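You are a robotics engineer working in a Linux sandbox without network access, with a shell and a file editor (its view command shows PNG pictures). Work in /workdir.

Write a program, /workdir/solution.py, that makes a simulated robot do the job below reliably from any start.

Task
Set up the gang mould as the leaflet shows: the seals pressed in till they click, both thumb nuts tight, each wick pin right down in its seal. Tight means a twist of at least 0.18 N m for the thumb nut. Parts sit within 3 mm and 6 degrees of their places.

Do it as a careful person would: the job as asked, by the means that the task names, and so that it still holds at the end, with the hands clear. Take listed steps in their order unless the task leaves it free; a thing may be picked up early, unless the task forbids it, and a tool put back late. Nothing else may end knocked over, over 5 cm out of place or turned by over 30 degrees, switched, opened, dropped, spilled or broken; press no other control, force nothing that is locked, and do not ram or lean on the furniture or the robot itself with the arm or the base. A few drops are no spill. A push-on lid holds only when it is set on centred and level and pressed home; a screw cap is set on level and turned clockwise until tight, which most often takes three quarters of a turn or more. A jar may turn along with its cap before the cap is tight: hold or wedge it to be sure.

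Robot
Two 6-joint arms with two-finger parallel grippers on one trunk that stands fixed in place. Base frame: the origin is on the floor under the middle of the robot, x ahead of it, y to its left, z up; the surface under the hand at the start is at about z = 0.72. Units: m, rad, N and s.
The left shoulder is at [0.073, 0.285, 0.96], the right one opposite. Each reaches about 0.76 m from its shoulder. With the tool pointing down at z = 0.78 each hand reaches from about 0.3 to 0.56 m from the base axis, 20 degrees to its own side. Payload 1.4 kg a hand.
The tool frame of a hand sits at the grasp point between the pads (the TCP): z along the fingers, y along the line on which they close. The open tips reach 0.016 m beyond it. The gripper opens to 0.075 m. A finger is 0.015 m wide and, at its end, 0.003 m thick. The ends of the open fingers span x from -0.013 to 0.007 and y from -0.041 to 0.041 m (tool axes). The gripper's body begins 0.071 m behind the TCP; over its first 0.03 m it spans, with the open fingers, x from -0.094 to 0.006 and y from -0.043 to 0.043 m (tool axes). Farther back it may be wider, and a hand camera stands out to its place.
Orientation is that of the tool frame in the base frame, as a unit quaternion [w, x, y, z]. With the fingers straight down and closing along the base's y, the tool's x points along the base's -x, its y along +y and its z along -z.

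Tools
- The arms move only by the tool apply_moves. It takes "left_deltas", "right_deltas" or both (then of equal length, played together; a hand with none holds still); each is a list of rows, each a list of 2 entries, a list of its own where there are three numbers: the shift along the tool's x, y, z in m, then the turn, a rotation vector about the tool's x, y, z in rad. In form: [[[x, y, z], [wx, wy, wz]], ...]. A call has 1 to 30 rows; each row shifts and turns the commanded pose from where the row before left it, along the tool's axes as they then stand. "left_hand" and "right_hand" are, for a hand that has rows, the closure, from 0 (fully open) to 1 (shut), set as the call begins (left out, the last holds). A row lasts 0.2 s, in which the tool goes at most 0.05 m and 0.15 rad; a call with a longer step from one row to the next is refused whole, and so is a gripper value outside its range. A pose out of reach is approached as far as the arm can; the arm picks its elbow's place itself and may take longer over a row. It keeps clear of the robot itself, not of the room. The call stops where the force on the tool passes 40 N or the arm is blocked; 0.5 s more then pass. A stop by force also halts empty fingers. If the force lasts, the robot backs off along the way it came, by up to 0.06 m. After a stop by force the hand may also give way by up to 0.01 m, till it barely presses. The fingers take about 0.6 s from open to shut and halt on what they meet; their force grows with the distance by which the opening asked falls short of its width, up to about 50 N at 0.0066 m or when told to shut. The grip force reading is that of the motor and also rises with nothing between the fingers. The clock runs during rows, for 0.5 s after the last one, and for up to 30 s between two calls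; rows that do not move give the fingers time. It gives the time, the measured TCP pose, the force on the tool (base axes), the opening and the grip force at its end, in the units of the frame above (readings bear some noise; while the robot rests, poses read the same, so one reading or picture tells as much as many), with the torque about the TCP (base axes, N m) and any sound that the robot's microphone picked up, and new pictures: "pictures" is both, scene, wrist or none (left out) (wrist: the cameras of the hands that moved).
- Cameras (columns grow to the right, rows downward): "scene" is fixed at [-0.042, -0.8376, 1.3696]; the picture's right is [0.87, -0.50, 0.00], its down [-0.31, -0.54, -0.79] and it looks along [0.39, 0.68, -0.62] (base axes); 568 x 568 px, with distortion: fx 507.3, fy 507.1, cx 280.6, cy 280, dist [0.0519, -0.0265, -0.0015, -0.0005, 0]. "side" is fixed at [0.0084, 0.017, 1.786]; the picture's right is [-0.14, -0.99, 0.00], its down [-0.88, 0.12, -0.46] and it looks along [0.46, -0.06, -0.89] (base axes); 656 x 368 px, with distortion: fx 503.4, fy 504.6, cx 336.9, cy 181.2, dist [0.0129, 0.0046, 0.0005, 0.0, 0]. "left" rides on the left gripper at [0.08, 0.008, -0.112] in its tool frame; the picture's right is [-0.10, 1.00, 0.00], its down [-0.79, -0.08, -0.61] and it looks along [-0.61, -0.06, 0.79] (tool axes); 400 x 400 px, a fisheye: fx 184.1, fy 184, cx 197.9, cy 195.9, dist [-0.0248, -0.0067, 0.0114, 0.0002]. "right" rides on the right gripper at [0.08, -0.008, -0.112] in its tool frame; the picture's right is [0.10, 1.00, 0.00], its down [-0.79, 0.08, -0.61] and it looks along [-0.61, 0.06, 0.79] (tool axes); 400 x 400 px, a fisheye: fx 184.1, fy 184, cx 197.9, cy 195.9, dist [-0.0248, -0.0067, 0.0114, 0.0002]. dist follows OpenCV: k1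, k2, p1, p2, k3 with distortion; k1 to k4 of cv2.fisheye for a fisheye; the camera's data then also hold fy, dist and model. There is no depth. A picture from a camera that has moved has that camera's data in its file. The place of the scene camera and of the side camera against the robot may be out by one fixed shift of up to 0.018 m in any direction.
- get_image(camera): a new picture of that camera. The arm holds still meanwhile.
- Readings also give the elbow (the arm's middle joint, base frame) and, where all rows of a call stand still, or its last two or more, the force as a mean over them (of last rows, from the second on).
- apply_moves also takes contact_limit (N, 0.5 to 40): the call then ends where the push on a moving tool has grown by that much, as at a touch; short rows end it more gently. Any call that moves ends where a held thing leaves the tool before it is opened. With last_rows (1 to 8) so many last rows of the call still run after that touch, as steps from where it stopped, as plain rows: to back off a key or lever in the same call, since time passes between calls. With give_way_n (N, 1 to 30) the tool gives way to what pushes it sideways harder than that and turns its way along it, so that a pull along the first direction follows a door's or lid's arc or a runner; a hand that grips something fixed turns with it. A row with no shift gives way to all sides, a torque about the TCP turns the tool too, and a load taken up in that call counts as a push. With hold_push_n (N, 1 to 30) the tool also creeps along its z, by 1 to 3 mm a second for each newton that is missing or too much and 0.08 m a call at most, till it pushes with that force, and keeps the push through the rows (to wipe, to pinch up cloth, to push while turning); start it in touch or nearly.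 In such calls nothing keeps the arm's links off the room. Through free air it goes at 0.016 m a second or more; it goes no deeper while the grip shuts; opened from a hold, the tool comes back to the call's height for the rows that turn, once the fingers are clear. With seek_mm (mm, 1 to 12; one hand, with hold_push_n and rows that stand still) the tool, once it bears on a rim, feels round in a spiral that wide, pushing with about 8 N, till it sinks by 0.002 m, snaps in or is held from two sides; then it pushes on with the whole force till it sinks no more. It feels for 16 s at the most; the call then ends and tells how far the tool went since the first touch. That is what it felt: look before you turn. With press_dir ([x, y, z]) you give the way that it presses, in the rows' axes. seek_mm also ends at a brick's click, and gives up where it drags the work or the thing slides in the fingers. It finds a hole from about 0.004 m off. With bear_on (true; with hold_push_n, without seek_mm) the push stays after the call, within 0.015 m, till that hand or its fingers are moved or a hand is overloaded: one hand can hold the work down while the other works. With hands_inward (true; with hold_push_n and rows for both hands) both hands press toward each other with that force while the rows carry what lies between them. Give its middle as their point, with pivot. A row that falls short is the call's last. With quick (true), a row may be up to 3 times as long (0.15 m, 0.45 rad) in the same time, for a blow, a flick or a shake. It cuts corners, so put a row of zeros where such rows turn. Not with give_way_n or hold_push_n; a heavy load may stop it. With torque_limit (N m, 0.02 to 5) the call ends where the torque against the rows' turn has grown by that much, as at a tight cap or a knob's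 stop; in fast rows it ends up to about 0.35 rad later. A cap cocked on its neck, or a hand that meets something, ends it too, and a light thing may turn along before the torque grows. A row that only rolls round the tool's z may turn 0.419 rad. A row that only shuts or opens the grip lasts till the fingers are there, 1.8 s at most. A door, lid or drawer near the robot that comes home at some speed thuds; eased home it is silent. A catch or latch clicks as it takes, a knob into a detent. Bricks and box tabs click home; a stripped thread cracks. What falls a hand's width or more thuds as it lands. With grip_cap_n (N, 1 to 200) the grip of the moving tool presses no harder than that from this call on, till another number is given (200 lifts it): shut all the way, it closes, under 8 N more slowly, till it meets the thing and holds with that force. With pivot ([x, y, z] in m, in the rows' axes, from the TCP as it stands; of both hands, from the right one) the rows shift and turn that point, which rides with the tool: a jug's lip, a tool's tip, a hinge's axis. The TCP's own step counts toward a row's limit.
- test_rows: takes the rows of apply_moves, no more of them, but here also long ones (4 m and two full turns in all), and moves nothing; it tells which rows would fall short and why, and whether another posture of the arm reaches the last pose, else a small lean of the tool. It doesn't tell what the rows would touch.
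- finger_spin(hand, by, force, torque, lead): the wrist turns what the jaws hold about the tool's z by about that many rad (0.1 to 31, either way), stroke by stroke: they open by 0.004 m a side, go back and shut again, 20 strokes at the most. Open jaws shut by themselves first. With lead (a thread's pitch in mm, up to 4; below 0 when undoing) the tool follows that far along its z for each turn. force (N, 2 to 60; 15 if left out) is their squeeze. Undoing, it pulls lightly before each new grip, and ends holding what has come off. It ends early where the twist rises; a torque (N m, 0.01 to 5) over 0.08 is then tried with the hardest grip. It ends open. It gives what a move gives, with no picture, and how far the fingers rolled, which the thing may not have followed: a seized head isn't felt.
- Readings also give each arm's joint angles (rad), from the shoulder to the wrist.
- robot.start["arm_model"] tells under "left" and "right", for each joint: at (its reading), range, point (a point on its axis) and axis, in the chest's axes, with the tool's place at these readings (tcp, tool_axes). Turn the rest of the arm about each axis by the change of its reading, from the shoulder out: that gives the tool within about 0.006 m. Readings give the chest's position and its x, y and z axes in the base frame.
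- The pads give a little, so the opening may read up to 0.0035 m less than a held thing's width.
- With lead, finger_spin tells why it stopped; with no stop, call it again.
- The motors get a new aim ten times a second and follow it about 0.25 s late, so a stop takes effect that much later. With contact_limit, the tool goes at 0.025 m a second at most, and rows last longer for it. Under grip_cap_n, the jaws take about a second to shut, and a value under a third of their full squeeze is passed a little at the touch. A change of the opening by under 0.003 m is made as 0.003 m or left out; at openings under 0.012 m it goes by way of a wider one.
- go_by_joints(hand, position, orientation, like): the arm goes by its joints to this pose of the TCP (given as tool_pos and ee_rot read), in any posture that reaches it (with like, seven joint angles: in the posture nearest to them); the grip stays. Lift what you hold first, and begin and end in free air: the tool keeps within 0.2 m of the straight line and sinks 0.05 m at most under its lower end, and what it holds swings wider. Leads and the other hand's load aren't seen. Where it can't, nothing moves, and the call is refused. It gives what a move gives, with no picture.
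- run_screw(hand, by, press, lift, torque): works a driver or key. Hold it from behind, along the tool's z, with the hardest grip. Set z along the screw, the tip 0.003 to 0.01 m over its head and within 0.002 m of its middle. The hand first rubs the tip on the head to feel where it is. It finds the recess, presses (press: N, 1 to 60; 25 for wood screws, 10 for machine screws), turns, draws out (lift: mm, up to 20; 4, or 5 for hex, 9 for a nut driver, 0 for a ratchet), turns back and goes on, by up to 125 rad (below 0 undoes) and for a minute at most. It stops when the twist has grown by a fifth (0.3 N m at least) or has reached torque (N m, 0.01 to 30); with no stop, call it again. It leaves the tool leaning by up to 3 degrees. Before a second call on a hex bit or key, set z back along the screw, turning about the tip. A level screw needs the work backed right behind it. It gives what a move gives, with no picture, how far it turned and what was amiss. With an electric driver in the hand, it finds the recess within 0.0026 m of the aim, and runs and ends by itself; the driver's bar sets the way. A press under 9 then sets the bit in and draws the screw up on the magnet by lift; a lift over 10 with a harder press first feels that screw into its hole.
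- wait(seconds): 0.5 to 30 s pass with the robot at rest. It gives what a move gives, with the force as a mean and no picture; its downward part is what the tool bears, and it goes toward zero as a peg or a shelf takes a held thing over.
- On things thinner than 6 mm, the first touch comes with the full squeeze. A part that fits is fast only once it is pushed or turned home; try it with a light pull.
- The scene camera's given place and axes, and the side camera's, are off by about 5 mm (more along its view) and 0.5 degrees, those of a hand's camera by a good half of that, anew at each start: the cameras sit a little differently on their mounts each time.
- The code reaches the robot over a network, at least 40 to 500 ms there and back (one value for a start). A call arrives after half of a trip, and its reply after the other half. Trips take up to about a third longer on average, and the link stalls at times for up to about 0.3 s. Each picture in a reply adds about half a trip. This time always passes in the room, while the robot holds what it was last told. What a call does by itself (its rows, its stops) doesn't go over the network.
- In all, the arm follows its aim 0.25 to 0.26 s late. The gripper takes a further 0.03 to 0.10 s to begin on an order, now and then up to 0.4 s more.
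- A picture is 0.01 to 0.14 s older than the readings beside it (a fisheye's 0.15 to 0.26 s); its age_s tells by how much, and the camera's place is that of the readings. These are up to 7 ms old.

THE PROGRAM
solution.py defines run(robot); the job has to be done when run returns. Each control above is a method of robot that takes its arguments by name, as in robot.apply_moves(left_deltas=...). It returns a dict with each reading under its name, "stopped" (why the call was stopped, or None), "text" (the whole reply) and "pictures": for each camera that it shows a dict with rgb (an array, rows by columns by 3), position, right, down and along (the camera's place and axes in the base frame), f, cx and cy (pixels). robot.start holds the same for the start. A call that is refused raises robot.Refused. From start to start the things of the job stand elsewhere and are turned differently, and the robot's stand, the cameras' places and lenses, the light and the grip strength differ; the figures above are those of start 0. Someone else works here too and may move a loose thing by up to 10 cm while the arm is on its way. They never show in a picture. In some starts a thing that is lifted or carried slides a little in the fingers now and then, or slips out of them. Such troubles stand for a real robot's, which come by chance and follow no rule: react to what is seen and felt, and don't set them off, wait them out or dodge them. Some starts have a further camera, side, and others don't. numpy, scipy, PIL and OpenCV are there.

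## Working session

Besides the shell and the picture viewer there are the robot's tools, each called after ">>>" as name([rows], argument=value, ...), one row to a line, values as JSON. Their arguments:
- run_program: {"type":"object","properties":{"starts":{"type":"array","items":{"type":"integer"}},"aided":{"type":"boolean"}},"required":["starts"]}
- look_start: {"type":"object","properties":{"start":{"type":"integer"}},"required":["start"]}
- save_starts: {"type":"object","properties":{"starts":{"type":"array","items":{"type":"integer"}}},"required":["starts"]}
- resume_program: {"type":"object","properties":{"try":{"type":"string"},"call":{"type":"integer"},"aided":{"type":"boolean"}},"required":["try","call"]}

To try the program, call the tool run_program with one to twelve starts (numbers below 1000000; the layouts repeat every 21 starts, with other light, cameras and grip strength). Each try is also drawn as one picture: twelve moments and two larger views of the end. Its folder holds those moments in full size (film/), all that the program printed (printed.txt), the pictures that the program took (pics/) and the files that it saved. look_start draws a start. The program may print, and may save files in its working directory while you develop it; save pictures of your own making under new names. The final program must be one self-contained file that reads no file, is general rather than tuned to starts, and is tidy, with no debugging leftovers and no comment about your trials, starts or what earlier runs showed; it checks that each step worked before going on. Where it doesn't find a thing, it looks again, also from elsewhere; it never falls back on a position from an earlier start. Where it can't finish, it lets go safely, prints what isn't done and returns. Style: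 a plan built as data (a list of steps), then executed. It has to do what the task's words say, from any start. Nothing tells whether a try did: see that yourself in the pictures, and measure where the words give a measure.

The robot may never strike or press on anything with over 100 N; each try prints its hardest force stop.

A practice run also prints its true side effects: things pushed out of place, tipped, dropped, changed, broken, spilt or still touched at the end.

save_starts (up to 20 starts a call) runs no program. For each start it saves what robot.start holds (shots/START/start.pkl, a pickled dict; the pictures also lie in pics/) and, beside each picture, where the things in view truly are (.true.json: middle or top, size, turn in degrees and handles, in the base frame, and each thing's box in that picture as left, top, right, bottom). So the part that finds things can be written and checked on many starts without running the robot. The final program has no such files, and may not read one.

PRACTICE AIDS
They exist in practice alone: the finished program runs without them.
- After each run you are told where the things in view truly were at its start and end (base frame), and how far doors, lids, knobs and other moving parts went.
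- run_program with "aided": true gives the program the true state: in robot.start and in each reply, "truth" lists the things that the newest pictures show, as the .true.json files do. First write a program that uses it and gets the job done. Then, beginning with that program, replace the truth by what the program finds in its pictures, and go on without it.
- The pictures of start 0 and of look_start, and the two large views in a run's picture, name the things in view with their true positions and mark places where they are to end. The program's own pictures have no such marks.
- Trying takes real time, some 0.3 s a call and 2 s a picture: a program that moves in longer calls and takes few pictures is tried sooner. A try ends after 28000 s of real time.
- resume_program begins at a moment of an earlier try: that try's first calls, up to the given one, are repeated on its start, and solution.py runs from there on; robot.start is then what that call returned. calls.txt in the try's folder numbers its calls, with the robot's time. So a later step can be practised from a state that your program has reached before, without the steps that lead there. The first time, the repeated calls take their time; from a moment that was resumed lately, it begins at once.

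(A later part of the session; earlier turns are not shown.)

```bash
cd /workdir && cat build.sh && wc -l s/*.py && cat s/a_geometry.py s/b_shapes.py
```

```text
#!/bin/bash
# build.sh            -> dev build of the full program;  build.sh x/foo.py -> experiment;  build.sh final -> clean program
cd /workdir
if [ "$1" = final ]; then cat s/[a-x]_*.py | grep -v '#D$' > solution.py
elif [ -z "$1" ]; then (cat s/[a-y]_*.py; echo 'run = wrapped(run)') > solution.py
else cat s/[a-y]_*.py "$@" > solution.py; fi
python -c "import ast;ast.parse(open('/workdir/solution.py').read())" && wc -l solution.py
  159 s/a_geometry.py
  178 s/b_shapes.py
  171 s/c_vision.py
  185 s/d_arm.py
  150 s/e_finding.py
   91 s/f_paths.py
  211 s/g_bench.py
  218 s/h_handling.py
  243 s/i_steps.py
   51 s/j_plan.py
   54 s/y_dev.py
 1711 total
"""Sets up the gang mould: seals, tubes, clamp plate, thumb nuts, caps and wick pins.

Each hand first calibrates its camera against its own fingers, and its arm against the plate and the base.
Every part is then found in pictures, picked up, measured in the hand, steered into its place and checked.
Poses are 4x4 matrices in the base frame; units are m, rad and N.
"""
from dataclasses import dataclass, field
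from itertools import product

import cv2
import numpy as np
from scipy.ndimage import gaussian_filter1d
from scipy.spatial.transform import Rotation

# ---------------------------------------------------------------- geometry

X, Y, Z = np.eye(3)
MM = 0.001
DEG = np.pi / 180
TABLE = 0.72


class Trouble(Exception):
    """An action did not work out; the text says how."""


class OutOfReach(Trouble):
    """No hand can get at a part."""


def turn(axis, angle):
    """Rotation about axis 0, 1 or 2, for one angle or an array of them."""
    angle = np.asarray(angle, float)
    T = np.broadcast_to(np.eye(4), angle.shape + (4, 4)).copy()
    i, j = (axis + 1) % 3, (axis + 2) % 3
    T[..., i, i] = T[..., j, j] = np.cos(angle)
    T[..., j, i] = np.sin(angle)
    T[..., i, j] = -np.sin(angle)
    return T


def shift(vector):
    vector = np.asarray(vector, float)
    T = np.broadcast_to(np.eye(4), vector.shape[:-1] + (4, 4)).copy()
    T[..., :3, 3] = vector
    return T


def rigid(six):
    """The pose that a shift and a rotation vector stand for."""
    six = np.array(six, float)
    T = shift(six[..., :3])
    T[..., :3, :3] = Rotation.from_rotvec(six[..., 3:]).as_matrix()
    return T


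def six_of(T):
    return np.concatenate([T[..., :3, 3], Rotation.from_matrix(T[..., :3, :3]).as_rotvec()], -1)


inv = np.linalg.inv


def norm(vectors):
    return np.linalg.norm(vectors, axis=-1)


def place_of(T):
    return T[..., :3, 3]


def carry(T, points):
    """Points of a frame, seen from outside it; T may be a stack of poses."""
    points = np.asarray(points, float)
    if points.ndim == 1:
        return T[..., :3, :3] @ points + place_of(T)
    return points @ np.swapaxes(T[..., :3, :3], -1, -2) + place_of(T)[..., None, :]


def standing(x, y, z=TABLE, yaw=0.0):
    return shift(np.stack(np.broadcast_arrays(x, y, z), -1)) @ turn(2, yaw)


def yaw_of(T):
    return np.arctan2(T[..., 1, 0], T[..., 0, 0])


def tilt_of(T):
    return np.arccos(np.clip(T[..., 2, 2], -1, 1))


def spread(xy, z, tilt, yaw):
    """Covariance of a pose from its standard deviations."""
    return np.diag(np.square([xy, xy, z, tilt, tilt, yaw]))


# ---------------------------------------------------------------- the arm's kinematics

SHOULDER = {"left": np.array([0.06, 0.3, 0.96]), "right": np.array([0.06, -0.3, 0.96])}
UPPER_ARM, FOREARM, FOREARM_BEND = 0.264, np.hypot(0.245, 0.06), np.arctan2(0.06, 0.245)
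LINKS = shift([[0, 0, 0], [0.02, 0, 0], [0, 0, UPPER_ARM], [0.245, 0, 0.06], [0, 0, -0.074], [0, 0, 0]])
JOINT_AXES = (2, 1, 1, 1, 0, 2)
JOINT_ZEROS = np.array([0, 0, 1, 1, 0, 0]) * np.pi / 2
JOINT_LIMITS = np.array([[-2.0, -1.536, 0.035, -1.536, -1.536, -2.059], [2.0, 2.059, 3.054, 1.536, 1.536, 2.059]])
JOINT_STIFFNESS = np.array([80, 80, 80, 10, 10, 10.0])
FINGERS_DOWN = turn(1, np.pi)
FLANGE_TO_TOOL = FINGERS_DOWN @ shift([0.044, 0, 0.1663])


def leaning(yaw, pitch):
    """Tool orientation: the fingers point `pitch` off the vertical toward `yaw` and close on a level line."""
    return turn(2, yaw) @ turn(1, -np.asarray(pitch)) @ FINGERS_DOWN


def joint_frames(side, q):
    """The frames of the six joints, then the tool's."""
    T, frames = shift(SHOULDER[side]), []
    for j in range(6):
        T = T @ LINKS[j] @ turn(JOINT_AXES[j], q[..., j] - JOINT_ZEROS[j])
        frames.append(T)
    return frames + [T @ FLANGE_TO_TOOL]


def forward(side, q):
    return joint_frames(side, q)[-1]


def inverse(side, T):
    """Joint angles for tool poses; NaN where a pose is too far away."""
    flange = T @ inv(FLANGE_TO_TOOL)
    wrist = place_of(flange) - SHOULDER[side]
    azimuth = np.arctan2(wrist[..., 1], wrist[..., 0])
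    local = turn(2, -azimuth) @ flange
    pitch = np.arctan2(-local[..., 0, 2], local[..., 2, 2])
    roll = np.arcsin(np.clip(-local[..., 1, 2], -1, 1))
    spin = np.arctan2(local[..., 1, 0], local[..., 1, 1])
    out = norm(wrist[..., :2]) - 0.074 * np.sin(pitch) - 0.02
    up = wrist[..., 2] + 0.074 * np.cos(pitch)
    cosine = (out ** 2 + up ** 2 - UPPER_ARM ** 2 - FOREARM ** 2) / (2 * UPPER_ARM * FOREARM)
    bend = np.arccos(np.where(abs(cosine) < 1, cosine, np.nan))
    lift = np.arctan2(out, up) - np.arctan2(FOREARM * np.sin(bend), UPPER_ARM + FOREARM * np.cos(bend))
    elbow = bend + FOREARM_BEND
    return np.stack([azimuth, lift, elbow, np.pi - lift - elbow - pitch, roll, spin], -1)


def joint_room(q):
    """How far the joints are from their limits and from a stretched elbow; negative if out of reach."""
    room = np.minimum(q - JOINT_LIMITS[0], JOINT_LIMITS[1] - q).min(-1)
    return np.nan_to_num(np.minimum(room, (q[..., 2] - FOREARM_BEND - 0.2) / 2), nan=-1.0)


def levers(side, q, point):
    """Motion of a point that rides on the tool (three rows) and the tool's turn (three rows) per joint."""
    frames = joint_frames(side, q)
    axes = np.stack([frames[j][..., :3, JOINT_AXES[j]] for j in range(6)], -2)
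    pivots = np.stack([place_of(frame) for frame in frames[:6]], -2)
    return np.swapaxes(np.concatenate([np.cross(axes, point[..., None, :] - pivots), axes], -1), -1, -2)


# ---------------------------------------------------------------- shapes of the parts and of the hand

PLAIN = np.zeros(3)  # an edge with any change of colour; the others name the colour that lies inside it
BLUISH = np.array([-1, 0, 1]) / np.sqrt(2)
REDDISH = np.array([1, -2, 0]) / np.sqrt(5)
GREENISH = np.array([-1, 1, 0]) / np.sqrt(2)
BRASSY = np.array([0, 0, -1])
DARK = -np.ones(3) / np.sqrt(3)
ANY, FAR, NEAR = 0, -1, 1  # an edge counts from all sides, or only on the side away from or toward the camera


def edge_rows(points, tangents, outwards, tint, side):
    columns = [points, tangents, outwards, tint, [side]]
    return np.hstack([np.broadcast_to(c, (len(points), np.shape(c)[-1])) for c in columns])


def rim(radius, z, tint, side=ANY, y=0.0, count=32):
    """A level circle; with a negative radius it is the rim of a hole."""
    angles = (np.arange(count) + 0.5) * 2 * np.pi / count
    out = np.stack([np.cos(angles), np.sin(angles), 0 * angles], 1)
    return edge_rows([0, y, z] + abs(radius) * out, np.cross(Z, out), np.sign(radius) * out, tint, side)


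def stroke(a, b, outward, tint, side=ANY, step=0.005):
    a, b = np.array(a, float), np.array(b, float)
    count = max(2, round(norm(b - a) / step))
    points = a + (np.arange(count)[:, None] + 0.5) / count * (b - a)
    return edge_rows(points, (b - a) / norm(b - a), outward, tint, side)


def border(hx, hy, z, tint, side=ANY, corner=0.006):
    """A level rectangle without its corners."""
    return np.vstack([stroke([s * hx, corner - hy, z], [s * hx, hy - corner, z], s * X, tint, side) for s in (-1, 1)]
                     + [stroke([corner - hx, s * hy, z], [hx - corner, s * hy, z], s * Y, tint, side, 0.003)
                        for s in (-1, 1)])


def drum(radius, z0, z1, y=0.0):
    return [0, y, 0, 0, radius, z0, z1]


def block(hx, hy, z0, z1, x=0.0, y=0.0):
    return [x, y, hx, hy, 0, z0, z1]


class Shape:
    """A rigid thing in its own frame, whose origin is the middle of its foot.

    `solids` (drums and blocks) give its bulk. `edges` and `flanks` (radius, z0, z1, y, tint of a round wall)
    give what a camera sees of it.
    """

    def __init__(self, solids, edges=(), flanks=()):
        self.solids = np.array(solids, float).reshape(-1, 7)
        self.edges = np.vstack([np.zeros((0, 13)), *edges])
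        self.flanks = list(flanks)

    def distance(self, points):
        """Signed distance of points from the bulk."""
        p, s = points[..., None, :], self.solids
        dx, dy = abs(p[..., 0] - s[:, 0]) - s[:, 2], abs(p[..., 1] - s[:, 1]) - s[:, 3]
        out = np.hypot(np.maximum(dx, 0), np.maximum(dy, 0)) + np.minimum(np.maximum(dx, dy), 0) - s[:, 4]
        up = np.maximum(s[:, 5] - p[..., 2], p[..., 2] - s[:, 6])
        return (np.hypot(np.maximum(out, 0), np.maximum(up, 0)) + np.minimum(np.maximum(out, up), 0)).min(-1)

    def hides(self, eye, points, margin=0.0):
        """Which of the points lie behind the bulk."""
        s, ray = self.solids, (points - eye)[:, None] + 1e-9
        reach = s[:, 2:4] + s[:, 4:5]
        low, high = np.c_[s[:, :2] - reach, s[:, 5]] - margin, np.c_[s[:, :2] + reach, s[:, 6]] + margin
        a, b = (low - eye) / ray, (high - eye) / ray
        first, last = np.maximum(np.minimum(a, b).max(-1), 0), np.minimum(np.maximum(a, b).min(-1), 1)
        axis, flat = s[:, :2] - eye[:2], ray[..., :2]
        nearest = np.clip((axis * flat).sum(-1) / (flat ** 2).sum(-1), first, last)
        return ((first < last) & ((s[:, 4] == 0) | (norm(nearest[..., None] * flat - axis) < s[:, 4] + margin))).any(1)

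    def outline(self, eye):
        """The edges that can be seen from a point."""
        facing = ((eye - self.edges[:, :3]) * self.edges[:, 6:9]).sum(1)
        rows = [self.edges[facing * self.edges[:, 12] >= 0]]
        for radius, z0, z1, y, tint in self.flanks:
            dx, dy = eye[0], eye[1] - y
            if np.hypot(dx, dy) > 1.2 * radius:
                for angle in np.arctan2(dy, dx) + np.array([-1, 1]) * np.arccos(radius / np.hypot(dx, dy)):
                    out = np.array([np.cos(angle), np.sin(angle), 0])
                    rows.append(stroke([0, y, z0] + radius * out, [0, y, z1] + radius * out, out, tint, step=0.003))
        rows = np.vstack(rows)
        return rows[~self.hides(eye, rows[:, :3], -0.3 * MM)]


POCKETS = (np.arange(4) - 1.5) * 0.054
POSTS = np.array([-0.14, 0.14])
BASE_TOP, POST_TOP, STUD_TOP = 0.016, 0.0965, 0.1335
PLATE_REST = TABLE + 0.012

BASE = Shape([block(0.04, 0.16, 0, BASE_TOP)] + [drum(0.01, 0, POST_TOP, y) for y in POSTS]
             + [drum(0.004, POST_TOP, STUD_TOP, y) for y in POSTS],
             [border(0.0402, 0.1599, BASE_TOP, BLUISH)]
             + [rim(-0.0199, BASE_TOP, PLAIN, y=y, count=24) for y in POCKETS])
PLATE = Shape([block(0.028, 0.158, 0, 0.008)],
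              [border(0.0278, 0.1578, 0.008, BLUISH, FAR)]
              + [rim(-0.0195, 0.008, BLUISH, FAR, y, 24) for y in POCKETS]
              + [rim(-0.0041, 0.008, BLUISH, FAR, y, 8) for y in POSTS])
SEAL = Shape([drum(0.019, 0, 0.007), drum(0.0156, 0.007, 0.015), drum(0.013, 0.015, 0.0166)],
             [rim(0.019, 0, REDDISH, NEAR), rim(0.019, 0.007, REDDISH, FAR), rim(0.0141, 0.0166, REDDISH, FAR),
              rim(0.0156, 0.00704, PLAIN, NEAR)],
             [(0.019, 0, 0.007, 0, REDDISH), (0.0156, 0.009, 0.015, 0, REDDISH)])
TUBE = Shape([drum(0.019, 0, 0.102), drum(0.0228, 0.073, 0.076), drum(0.017, 0.102, 0.104)],
             [rim(-0.0157, 0.104, -DARK), rim(0.019, 0.102, PLAIN, NEAR), rim(0.02275, 0.076, PLAIN),
              rim(0.019, 0.0761, PLAIN, NEAR), rim(0.019, 0, PLAIN, NEAR)],
             [(0.019, 0.078, 0.101, 0, PLAIN), (0.019, 0.002, 0.07, 0, PLAIN)])
HUB_TOP = 0.019
CAP = Shape([drum(0.023, 0, 0.0156), drum(0.0065, 0.0156, HUB_TOP)],
            [rim(0.023, 0, GREENISH, NEAR), rim(0.023, 0.0156, GREENISH, FAR), rim(-0.0195, 0.0156, PLAIN)],
            [(0.023, 0, 0.0156, 0, GREENISH)])
NUT = Shape([drum(0.0146, 0.0075, 0.0204), drum(0.0081, 0, 0.0075)],
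            [rim(0.0146, 0.0075, BRASSY, NEAR), rim(0.0146, 0.0204, PLAIN), rim(-0.004, 0.0204, -DARK, count=12),
             rim(0.0081, 0, PLAIN, NEAR, count=16)],
            [(0.0146, 0.0075, 0.0204, 0, BRASSY), (0.0081, 0, 0.0075, 0, PLAIN)])
PIN = Shape([drum(0.0064, 0.129, 0.1457), drum(0.0015, 0, 0.129)],
            [rim(0.0064, 0.129, DARK, NEAR, count=12), rim(0.0064, 0.1457, DARK, FAR, count=12)],
            [(0.0064, 0.129, 0.1457, 0, DARK), (0.0017, 0.008, 0.126, 0, DARK)])
RACKED_PIN = Shape(PIN.solids, [PIN.edges], [PIN.flanks[0], (0.0017, 0.045, 0.126, 0, DARK)])
PIN_POINT, PIN_ROOT = 0.0015, 0.0385  # where the rod is last seen when it hangs free, and when it stands in the rack
RACK = Shape([block(0.014, 0.09, 0, 0.04)])
MOULD = Shape([block(0.028, 0.158, 0, 0.125), block(0.023, 0.104, 0, 0.136)])
REST = Shape([block(0.036, 0.004, -0.012, 0, y=y) for y in (-0.117, 0.117)] + [block(0.005, 0.117, -0.012, -0.008)])
TRUNK = Shape([block(0.16, 0.42, 0.76, 0.86)])
RACK_HOLES = (np.arange(4) - 1.5) * 0.046
LEAFLET_LEAN = turn(1, 30 * DEG)
LEAFLET = Shape([block(0.1, 0.214, 0, 0.297, x=0.1)],
                [stroke(-0.2126 * Y, 0.2126 * Y, -Z, BLUISH, step=0.01)]
                + [stroke(s * 0.2126 * Y, s * 0.2126 * Y + 0.09 * Z, s * Y, BLUISH) for s in (-1, 1)])

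# A finger from its tip to its root: z, thickness and front edge, in the tool frame.
FINGER = MM * np.array([[16, 2.4, -4], [14, 2.6, -5.5], [7, 3.9, -11.5], [0, 5.1, -17.2], [-7, 6.2, -22.1],
                        [-14, 7.7, -26.5], [-22, 11, -31.6], [-34, 15.9, -39.5], [-46, 20.8, -66], [-56, 24, -92],
                        [-71, 24, -94]])
TIP = np.array([0.003, 0, 0.012])  # the middle of the finger tips' round ends, in the tool frame
FINGER_BACK = 0.0064
CAMERA_MOUNT = {
    side: np.array([[0.0976 * s, -0.78694, -0.60926, 0.0801], [0.99522, 0.0773 * s, 0.05965 * s, y],
                    [0, -0.61217, 0.79072, z], [0, 0, 0, 1]])
    for side, s, y, z in (("left", -1, 0.0086, -0.1117), ("right", 1, -0.0069, -0.112))}


def finger_shape(opening):
    """The dark outline of both fingers as the hand's own camera sees it."""
    edges = []
    for s in (-1, 1):
        outer = [[FINGER_BACK - 0.0087 * z, s * (opening / 2 + thick), z] for z, thick, _ in FINGER[1:9]]
        inner = [[x * MM, s * opening / 2, z * MM]
                 for x, z in ((-6.84, 12), (-14.32, 4), (-21.47, -6), (-28.93, -18), (-38.14, -32))]
        for line, outward in ((outer, s * Y), (inner, -s * Y)):
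            edges += [stroke(a, b, outward, DARK, step=0.0025) for a, b in zip(line, line[1:])]
    return Shape([], edges)


def hand_pieces(opening):
    """Corner points of convex pieces that make up the hand."""
    pieces = [np.array(list(product((-0.094, 0.012), (-0.05, 0.05), (-0.069, -0.101)))),
              np.array(list(product((-0.075, -0.012), (-0.033, 0.033), (-0.101, -0.22))))]
    for s, upper in product((-1, 1), range(1, len(FINGER))):
        pieces.append(np.array([[x, s * (opening / 2 + y), z] for z, thick, front in FINGER[upper - 1:upper + 1]
                                for x in (front, FINGER_BACK) for y in (0, thick)]))
    return pieces


def hand_balls(opening):
    """Balls (x, y, z, radius) that fill the hand, with some margin on all but the fingers."""
    balls = [[x, s * (opening / 2 + thick / 2), z - 0.001, thick / 2] for s in (-1, 1) for z, thick, front in FINGER[1:-1]
             for x in np.linspace(front + thick / 2, FINGER_BACK - thick / 2, 4)]
    balls += [[x, y, -0.086, 0.022] for x in (-0.079, -0.044, -0.008) for y in (-0.033, 0, 0.033)]
    balls += [[-0.044, 0, z, 0.038] for z in (-0.125, -0.165, -0.205, -0.24)] + [[-0.09, 0, -0.175, 0.04]]
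    balls += [[0.015, 0, -0.12, 0.02], [0.05, 0, -0.125, 0.02], [0.088, 0, -0.118, 0.027]]
    return np.array(balls)
```

```bash
cd /workdir && cat s/c_vision.py s/d_arm.py
```

```text
# ---------------------------------------------------------------- pictures


class View:
    """A picture of a hand camera, with the arm's joints at that moment and the camera's pose."""

    def __init__(self, picture, side, q, opening):
        self.rgb = np.asarray(picture["rgb"], np.uint8)
        self.focal = np.array([picture["f"], picture["fy"]])
        self.centre = np.array([picture["cx"], picture["cy"]])
        self.bend = np.r_[np.array(picture["dist"])[::-1], 1]
        self.side, self.q, self.opening = side, q, opening
        self.pose = forward(side, q) @ CAMERA_MOUNT[side]
        self.clear = np.zeros(self.rgb.shape[:2], np.uint8)
        half = len(self.clear) // 2
        cv2.circle(self.clear, (half, half), half - 6, 1, -1)

    def mask_hand(self, mount):
        """Marks the pixels that the hand itself covers."""
        hand = np.zeros_like(self.clear)
        for corners in hand_pieces(self.opening):
            mix = np.linspace(0, 1, 5)[:, None, None, None]
            points = (mix * corners[:, None] + (1 - mix) * corners).reshape(-1, 3)
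            pixels = self.lens(carry(inv(mount), points))
            cv2.fillConvexPoly(hand, cv2.convexHull(np.round(pixels).astype(np.int32)), 1)
        self.clear[cv2.dilate(hand, np.ones((5, 5), np.uint8)) > 0] = 0

    def lens(self, points):
        off_axis = np.hypot(points[..., 0], points[..., 1]) + 1e-12
        angle = np.minimum(np.arctan2(off_axis, points[..., 2]), 1.7)
        scale = angle * np.polyval(self.bend, angle ** 2) / off_axis
        return points[..., :2] * scale[..., None] * self.focal + self.centre

    def project(self, points):
        return self.lens((points - self.eye) @ self.pose[:3, :3])

    @property
    def eye(self):
        return place_of(self.pose)

    def shows(self, pixels):
        column, row = np.moveaxis(np.clip(np.round(pixels).astype(int), 0, len(self.clear) - 1), -1, 0)
        return self.clear[row, column] > 0

    def sample(self, pixels):
        """Colours at a two-dimensional array of pixel positions."""
        return cv2.remap(self.rgb.astype(np.float32), pixels.astype(np.float32), None, cv2.INTER_CUBIC,
                         borderMode=cv2.BORDER_REPLICATE)


@dataclass
class Match:
    """A fitted pose, its covariance, the number of edge points in view and the share of them that fit."""
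    pose: np.ndarray
    covariance: np.ndarray
    count: int
    support: float


def edge_offsets(view, pixels, normals, tints, scale):
    """How far along its normal each edge point finds its edge in the picture, and how strong that edge is."""
    steps = np.arange(-max(4, 2.5 * scale), max(4, 2.5 * scale) + 0.1, 0.5)
    across = pixels[:, None] + steps[:, None] * normals[:, None]
    along = (normals[:, ::-1] * [-1, 1])[:, None]
    colours = sum(view.sample(across + k * along) for k in (-1, 0, 1)) / 3
    slope = -2 * gaussian_filter1d(colours, 1.2, axis=1, order=1)
    response = np.where(tints.any(1)[:, None], np.einsum("nsc,nc->ns", slope, tints), norm(slope))
    before, here, after = response[:, :-2], response[:, 1:-1], response[:, 2:]
    peaks = np.where((here > before) & (here >= after) & (here > 2), here, 0)
    best = np.arange(len(peaks)), np.argmax(np.sqrt(peaks) * np.exp(-(steps[1:-1] / scale) ** 2 / 2), 1)
    curve = np.minimum(before[best] - 2 * here[best] + after[best], -1e-6)
    offsets = steps[1:-1][best[1]] + 0.25 * (before[best] - after[best]) / curve
    return np.where(peaks[best] > 0, offsets, 9.0), peaks[best]


def visible_edges(view, shape, pose, blockers):
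    """Points, tangents, outward directions and tints of the edges that a view should show."""
    rows = shape.outline(carry(inv(pose), view.eye))
    points = carry(pose, rows[:, :3])
    keep = view.shows(view.project(points))
    for other, where in blockers:
        back = inv(where)
        keep &= ~other.hides(carry(back, view.eye), carry(back, points), 1.5 * MM)
    return points[keep], rows[keep, 3:6] @ pose[:3, :3].T, rows[keep, 6:9] @ pose[:3, :3].T, rows[keep, 9:12]


def fit(views, things, covariance, scales, frame=None, blockers=()):
    """Moves (shape, pose) pairs as one body till their edges lie on those of the views.

    The covariance tells how far they may move, in `frame` (by default that of the first). `scales` are
    the widths in pixels of the successive searches. Returns where that frame went.
    """
    frame = things[0][1] if frame is None else frame
    stiffness, six = inv(covariance), np.zeros(6)
    for scale in scales:
        moved = frame @ rigid(six)
        slopes, offsets, strengths = [np.zeros((0, 6))], [np.zeros(0)], [np.zeros(0)]
        for view, (shape, pose) in product(views, things):
            others = [blocker for blocker in blockers if blocker[1] is not pose]
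            points, tangents, outwards, tints = visible_edges(view, shape, moved @ inv(frame) @ pose, others)
            if not len(points):
                continue
            pixels = view.project(points)
            flow = np.stack([view.project(points + 1e-5 * axis) - pixels for axis in (X, Y, Z)], -1) / 1e-5
            normals = np.einsum("nij,nj->ni", flow, tangents)[:, ::-1] * [-1, 1]
            normals *= (np.sign(np.einsum("ni,nij,nj->n", normals, flow, outwards)) / (norm(normals) + 1e-9))[:, None]
            offset, strength = edge_offsets(view, pixels, normals, tints, scale)
            pull = np.einsum("ni,nij->nj", normals, flow) @ frame[:3, :3]
            slopes.append(np.hstack([pull, np.cross((points - place_of(moved)) @ frame[:3, :3], pull)]))
            offsets.append(offset)
            strengths.append(strength)
        slopes, offsets, strengths = map(np.concatenate, (slopes, offsets, strengths))
        step = np.zeros(6)
        for _ in range(5):
            misfit = (offsets - slopes @ step) / (0.5 * scale)
            weighted = slopes.T * strengths / (strengths + 6) / (1 + misfit ** 2) ** 2 / (0.5 * scale) ** 2
            step = np.linalg.solve(weighted @ slopes + stiffness, weighted @ offsets - stiffness @ six)
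        six = six + step
    fitting = (strengths > 3) & (abs(offsets - slopes @ step) < 0.7)
    return Match(frame @ rigid(six), inv(weighted @ slopes + stiffness), len(fitting),
                 fitting.sum() / max(len(fitting), 1))


def contrast(views, shape, poses, reach=3 * MM, most=120):
    """For each trial pose, how well the shape's tinted edges show in the views, from -1 to 1."""
    total, count = np.zeros(len(poses)), np.full(len(poses), 10.0)
    for view in views:
        rows = shape.outline(carry(inv(poses[len(poses) // 2]), view.eye))
        rows = rows[rows[:, 9:12].any(1)]
        rows = rows[::len(rows) // most + 1]
        inside, outside = (view.project(carry(poses, rows[:, :3] + s * reach * rows[:, 6:9])) for s in (-1, 1))
        seen = view.shows(inside) & view.shows(outside)
        total += (np.tanh(((view.sample(inside) - view.sample(outside)) * rows[:, 9:12]).sum(-1) / 20) * seen).sum(1)
        count += seen.sum(1)
    return total / count


def rod_end(view, pose, guess):
    """The height on a pin at which the dark line of its rod ends in the picture; None if that is not plain to see."""
    heights = guess + np.arange(32, -26, -0.5) * MM
    across = np.cross(pose[:3, 2], place_of(pose) - view.eye)
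    offsets = np.array([-4.5, -3.5, -0.6, 0.6, 3.5, 4.5])[:, None] * MM * across / norm(across)
    pixels = view.project(carry(pose, heights[:, None] * Z)[:, None] + offsets)
    left, middle, right = np.log(np.maximum(view.sample(pixels), 0).sum(-1) + 30).reshape(-1, 3, 2).mean(-1).T
    ridge = np.minimum(left, right) - middle
    ends = np.arange(24, len(heights) - 16)
    above = np.array([ridge[end - 20:end].mean() for end in ends])
    below = np.array([abs(ridge[end:end + 16]).mean() for end in ends])
    best = (np.minimum(above, 0.15 + 0.2 * above) - below).argmax()
    around = slice(ends[best] - 8, ends[best] + 10)
    note('   rod', mm(heights[ends[best]] - guess), f2([above[best], below[best], np.ptp([left[around], right[around]])]))  #D
    if above[best] < 0.08 or below[best] > min(0.1, 0.4 * above[best]) or np.ptp([left[around], right[around]]) > 0.6:
        return None
    half = np.cumsum(ridge[around] - above[best] / 2).argmax()
    return heights[around][half]


def pull_to_rod_end(view, match, pose, expected):
    """Corrects the match of a pin at `pose` so that its rod ends at the expected height; tells whether it could."""
    seen = rod_end(view, pose, expected)
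    if seen is None:
        return False
    end, axis = carry(pose, expected * Z), pose[:3, 2]
    ray = (end - view.eye) / norm(end - view.eye)
    normal = axis - (axis @ ray) * ray
    slope = (np.array([normal, np.cross(end - place_of(match.pose), normal)]) @ match.pose[:3, :3]).ravel()
    gain = match.covariance @ slope / (slope @ match.covariance @ slope + (0.4 * MM * norm(normal)) ** 2)
    match.pose = match.pose @ rigid(gain * (normal @ axis) * (seen - expected))
    return True


# ---------------------------------------------------------------- one arm

STILL = [[0, 0, 0], [0, 0, 0]]
FULL_OPENING = 0.075
BULK = hand_balls(FULL_OPENING)[-17:]
SHAKE = 0.012 * (-0.7) ** np.arange(6)[:, None] * np.array([1, 1, -1, 1, 1, 1])
ERROR_MEAN = np.array([0] * 6 + [0.026, 0, 0.09] + [0, 0, -0.003] + [0, 0, -0.003, 0, 0, 0])
ERROR_SPREAD = np.array([0.06, 0.02, 0.02] + [0.06] * 3 + [0.015, 0.015, 0.04] + [0.03, 0.03, 0.005]
                        + [0.001, 0.001, 0.002] + [0.005] * 3)


class Arm:
    """Moves one arm, and keeps a model of where its hand truly is for given readings.

    `errors` holds the joints' offsets (6), their sag under the hand's weight (3), a shift of the whole
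    arm (3) and of the hand on its wrist (6).
    """

    def __init__(self, robot, side):
        self.robot, self.side = robot, side
        self.reading = robot.start
        self.aim = self.command = self.q
        self.closure = 0.0
        self.mount = CAMERA_MOUNT[side]
        self.errors = ERROR_MEAN
        self.sightings = []
        self.nearby = np.eye(4)
        self.part = self.hold = None
        self.weight = 0.0

    @property
    def q(self):
        w, x, y, z = self.reading[self.side + "_ee_rot"]
        T = shift(self.reading[self.side + "_tool_pos"])
        T[:3, :3] = Rotation.from_quat([x, y, z, w]).as_matrix()
        return inverse(self.side, T)

    @property
    def opening(self):
        return self.reading[self.side + "_gripper_width"]

    def joint_errors(self, q, errors):
        weight = -levers(self.side, q, carry(forward(self.side, q), [-0.044, 0, -0.12]))[..., 2, :]
        return errors[:6] + weight * np.r_[0, errors[6:9], 0, 0]

    def modelled_tool(self, q, errors):
        return shift(errors[9:12]) @ forward(self.side, q + self.joint_errors(q, errors)) @ rigid(errors[12:])

    def tool(self, q=None):
        """The true pose of the tool."""
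        return self.nearby @ self.modelled_tool(self.q if q is None else q, self.errors)

    def camera(self, q=None):
        return self.tool(q) @ self.mount

    def joints_for(self, tool):
        """The readings at which the tool truly has these poses."""
        q = inverse(self.side, inv(self.nearby @ shift(self.errors[9:12])) @ tool @ inv(rigid(self.errors[12:])))
        return q - self.joint_errors(q, self.errors)

    def room(self, q):
        """How far a posture is from the joints' limits and from the robot's trunk; negative if impossible."""
        room = np.array(joint_room(q))
        able = room > -0.1
        centres = carry(forward(self.side, q[able]), BULK[:, :3])
        room[able] = np.minimum(room[able], 0.02 + 8 * (TRUNK.distance(centres) - BULK[:, 3]).min(-1))
        return room

    def calibrate_mount(self, views):
        """Finds the camera's place on the hand from the outline of the fingers."""
        for view in views:
            view.pose = self.mount
        match = fit(views, [(finger_shape(views[0].opening), np.eye(4))], spread(0.003, 0.003, 0.005, 0.005),
                    (8, 6, 4, 3, 2, 1.5, 1, 1), frame=self.mount)
        self.mount = self.mount @ inv(match.pose) @ self.mount
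        for view in views:
            view.pose = self.camera(view.q)
            view.mask_hand(self.mount)

    def calibrate(self):
        """Fits `errors` to the camera poses that were measured in pictures."""
        q, measured, noise = (np.array(column) for column in zip(*self.sightings))
        play = np.diag(np.square([0.002, 0.0015, 0.0015, 0.003, 0.002, 0.002]))
        for _ in range(5):
            back = inv(self.modelled_tool(q, self.errors) @ self.mount)
            misfit = six_of(back @ measured)
            slope = np.stack([six_of(back @ self.modelled_tool(q, self.errors + 1e-5 * step) @ self.mount) / 1e-5
                              for step in np.eye(18)], -1)
            weight = inv(2 * noise + slope[..., :6] @ play @ np.swapaxes(slope[..., :6], 1, 2))
            size = np.einsum("ni,nij,nj->n", misfit, weight, misfit)
            weight /= (1 + size / max(12, 2 * np.median(size)))[:, None, None] ** 2
            pull = np.swapaxes(slope, 1, 2) @ weight
            self.errors = self.errors + np.linalg.solve(
                (pull @ slope).sum(0) + np.diag(ERROR_SPREAD ** -2),
                np.einsum("nij,nj->i", pull, misfit) - (self.errors - ERROR_MEAN) / ERROR_SPREAD ** 2)

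    def send(self, rows, **options):
        options.update({self.side + "_deltas": rows, self.side + "_hand": self.closure})
        self.reading = self.robot.apply_moves(**options)
        return self.reading

    def play(self, aims, rest=0, **options):
        """Gives the motors one aim per row, raised by what the load would pull it down."""
        commands = self.pressing(np.vstack([aims] + [aims[-1]] * rest), TIP, self.weight * Z)
        poses = forward(self.side, np.vstack([self.command, commands]))
        rows = six_of(inv(poses[:-1]) @ poses[1:]).reshape(-1, 2, 3).tolist()
        for first in range(0, len(rows), 30):
            reply = self.send(rows[first:first + 30], **options)
            halted = reply["stopped"] or next((key for key in reply if "as far as" in key), None)
            if halted:
                self.aim = self.command = self.q
                raise Trouble(f"the {self.side} arm stopped: {halted}")
        self.aim, self.command = np.array(aims[-1]), commands[-1]

    def glide(self, path, speed=0.2, rest=0):
        """Follows a path of joint angles from the present aim, with a soft start and stop."""
        path = np.vstack([self.aim, path])
        poses = forward(self.side, path)
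        steps = six_of(inv(poses[:-1]) @ poses[1:])
        rows = np.r_[0, np.cumsum(np.maximum(norm(steps[:, :3]), 0.33 * norm(steps[:, 3:])) / (0.2 * speed) + 1e-9)]
        count = int(np.ceil(rows[-1])) + (2 if rows[-1] > 2 else 0)
        pace = np.minimum(np.minimum(np.arange(1, count + 1), np.arange(count, 0, -1)), 3)
        marks = np.cumsum(pace) / pace.sum() * rows[-1]
        self.play(np.stack([np.interp(marks, rows, joint) for joint in path.T], 1), rest)

    def anchor(self, q):
        """Goes to these joints by an absolute command, after which the aim is known exactly."""
        T = forward(self.side, q)
        x, y, z, w = Rotation.from_matrix(T[:3, :3]).as_quat().tolist()
        self.reading = self.robot.go_by_joints(hand=self.side, position=place_of(T).tolist(), orientation=[w, x, y, z])
        self.aim = self.command = np.array(q)

    def slide(self, tool, speed=0.08):
        """Takes the tool on a straight line to a true pose."""
        path = self.joints_for(line(self.tool(), tool))
        if (self.room(path) < -0.07).any():
            raise Trouble(f"the {self.side} hand cannot reach")
        self.glide(path + np.linspace(1, 0, len(path) + 1)[1:, None] * (self.aim - self.q), speed)

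    def settle(self, tool, point, tolerance=0.6 * MM, tries=4):
        """Shakes the friction out of the joints till a point of the tool rests where that pose puts it."""
        goal = self.joints_for(tool)
        for attempt in range(tries):
            miss = carry(self.tool(), point) - carry(tool, point)
            note('   settle', attempt, mm(miss))  #D
            if norm(miss * [1, 1, 0.5]) < tolerance:
                break
            aim = self.aim + 0.7 * (goal - self.q) if attempt else self.aim
            self.play(np.vstack([aim + SHAKE, aim]))

    def pressing(self, q, point, force):
        """The aim at which the arm, held at joints q, presses with that force at a point of the tool."""
        lever = levers(self.side, q, carry(forward(self.side, q), point))[..., :3, :]
        return q + (np.asarray(force)[..., None] * lever).sum(-2) / JOINT_STIFFNESS

    def press(self, q, point, force):
        """Presses down with that force, as straight as the soft joints allow."""
        lever = levers(self.side, q, carry(forward(self.side, q), point))[:3]
        stiffest = np.linalg.solve(lever / JOINT_STIFFNESS @ lever.T, Z)
        for share in np.linspace(0, 1, 6):
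            aim = self.pressing(q, point, -force * (share * stiffest / stiffest[2] + (1 - share) * Z))
            lag = six_of(inv(forward(self.side, q)) @ forward(self.side, aim))
            if norm(lag[:3]) < 0.088 and norm(lag[3:]) < 0.22:
                break
        note('   press', force, f2(share), mm(norm(lag[:3])), mm(norm(lag[3:])), f2(stiffest / stiffest[2]))  #D
        self.glide([aim], 0.1)

    def wiggle(self, q, point, down, sideways):
        """Presses down lightly while a sideways push goes round and round."""
        angles = np.arange(14) * 2 * np.pi / 5
        push = sideways * np.sin(np.linspace(0.3, np.pi, len(angles)))
        self.play(self.pressing(q, point, np.c_[push * np.cos(angles), push * np.sin(angles), 0 * push - down]))

    def grip(self, force):
        self.closure = 1.0
        self.send([STILL] * 3, grip_cap_n=force)

    def open_to(self, opening):
        self.closure = float(np.clip(1 - opening / FULL_OPENING, 0, 1))

    def snap(self):
        picture = self.send([STILL], pictures="wrist")["pictures"][self.side]
        return View(picture, self.side, self.q, self.opening)
```

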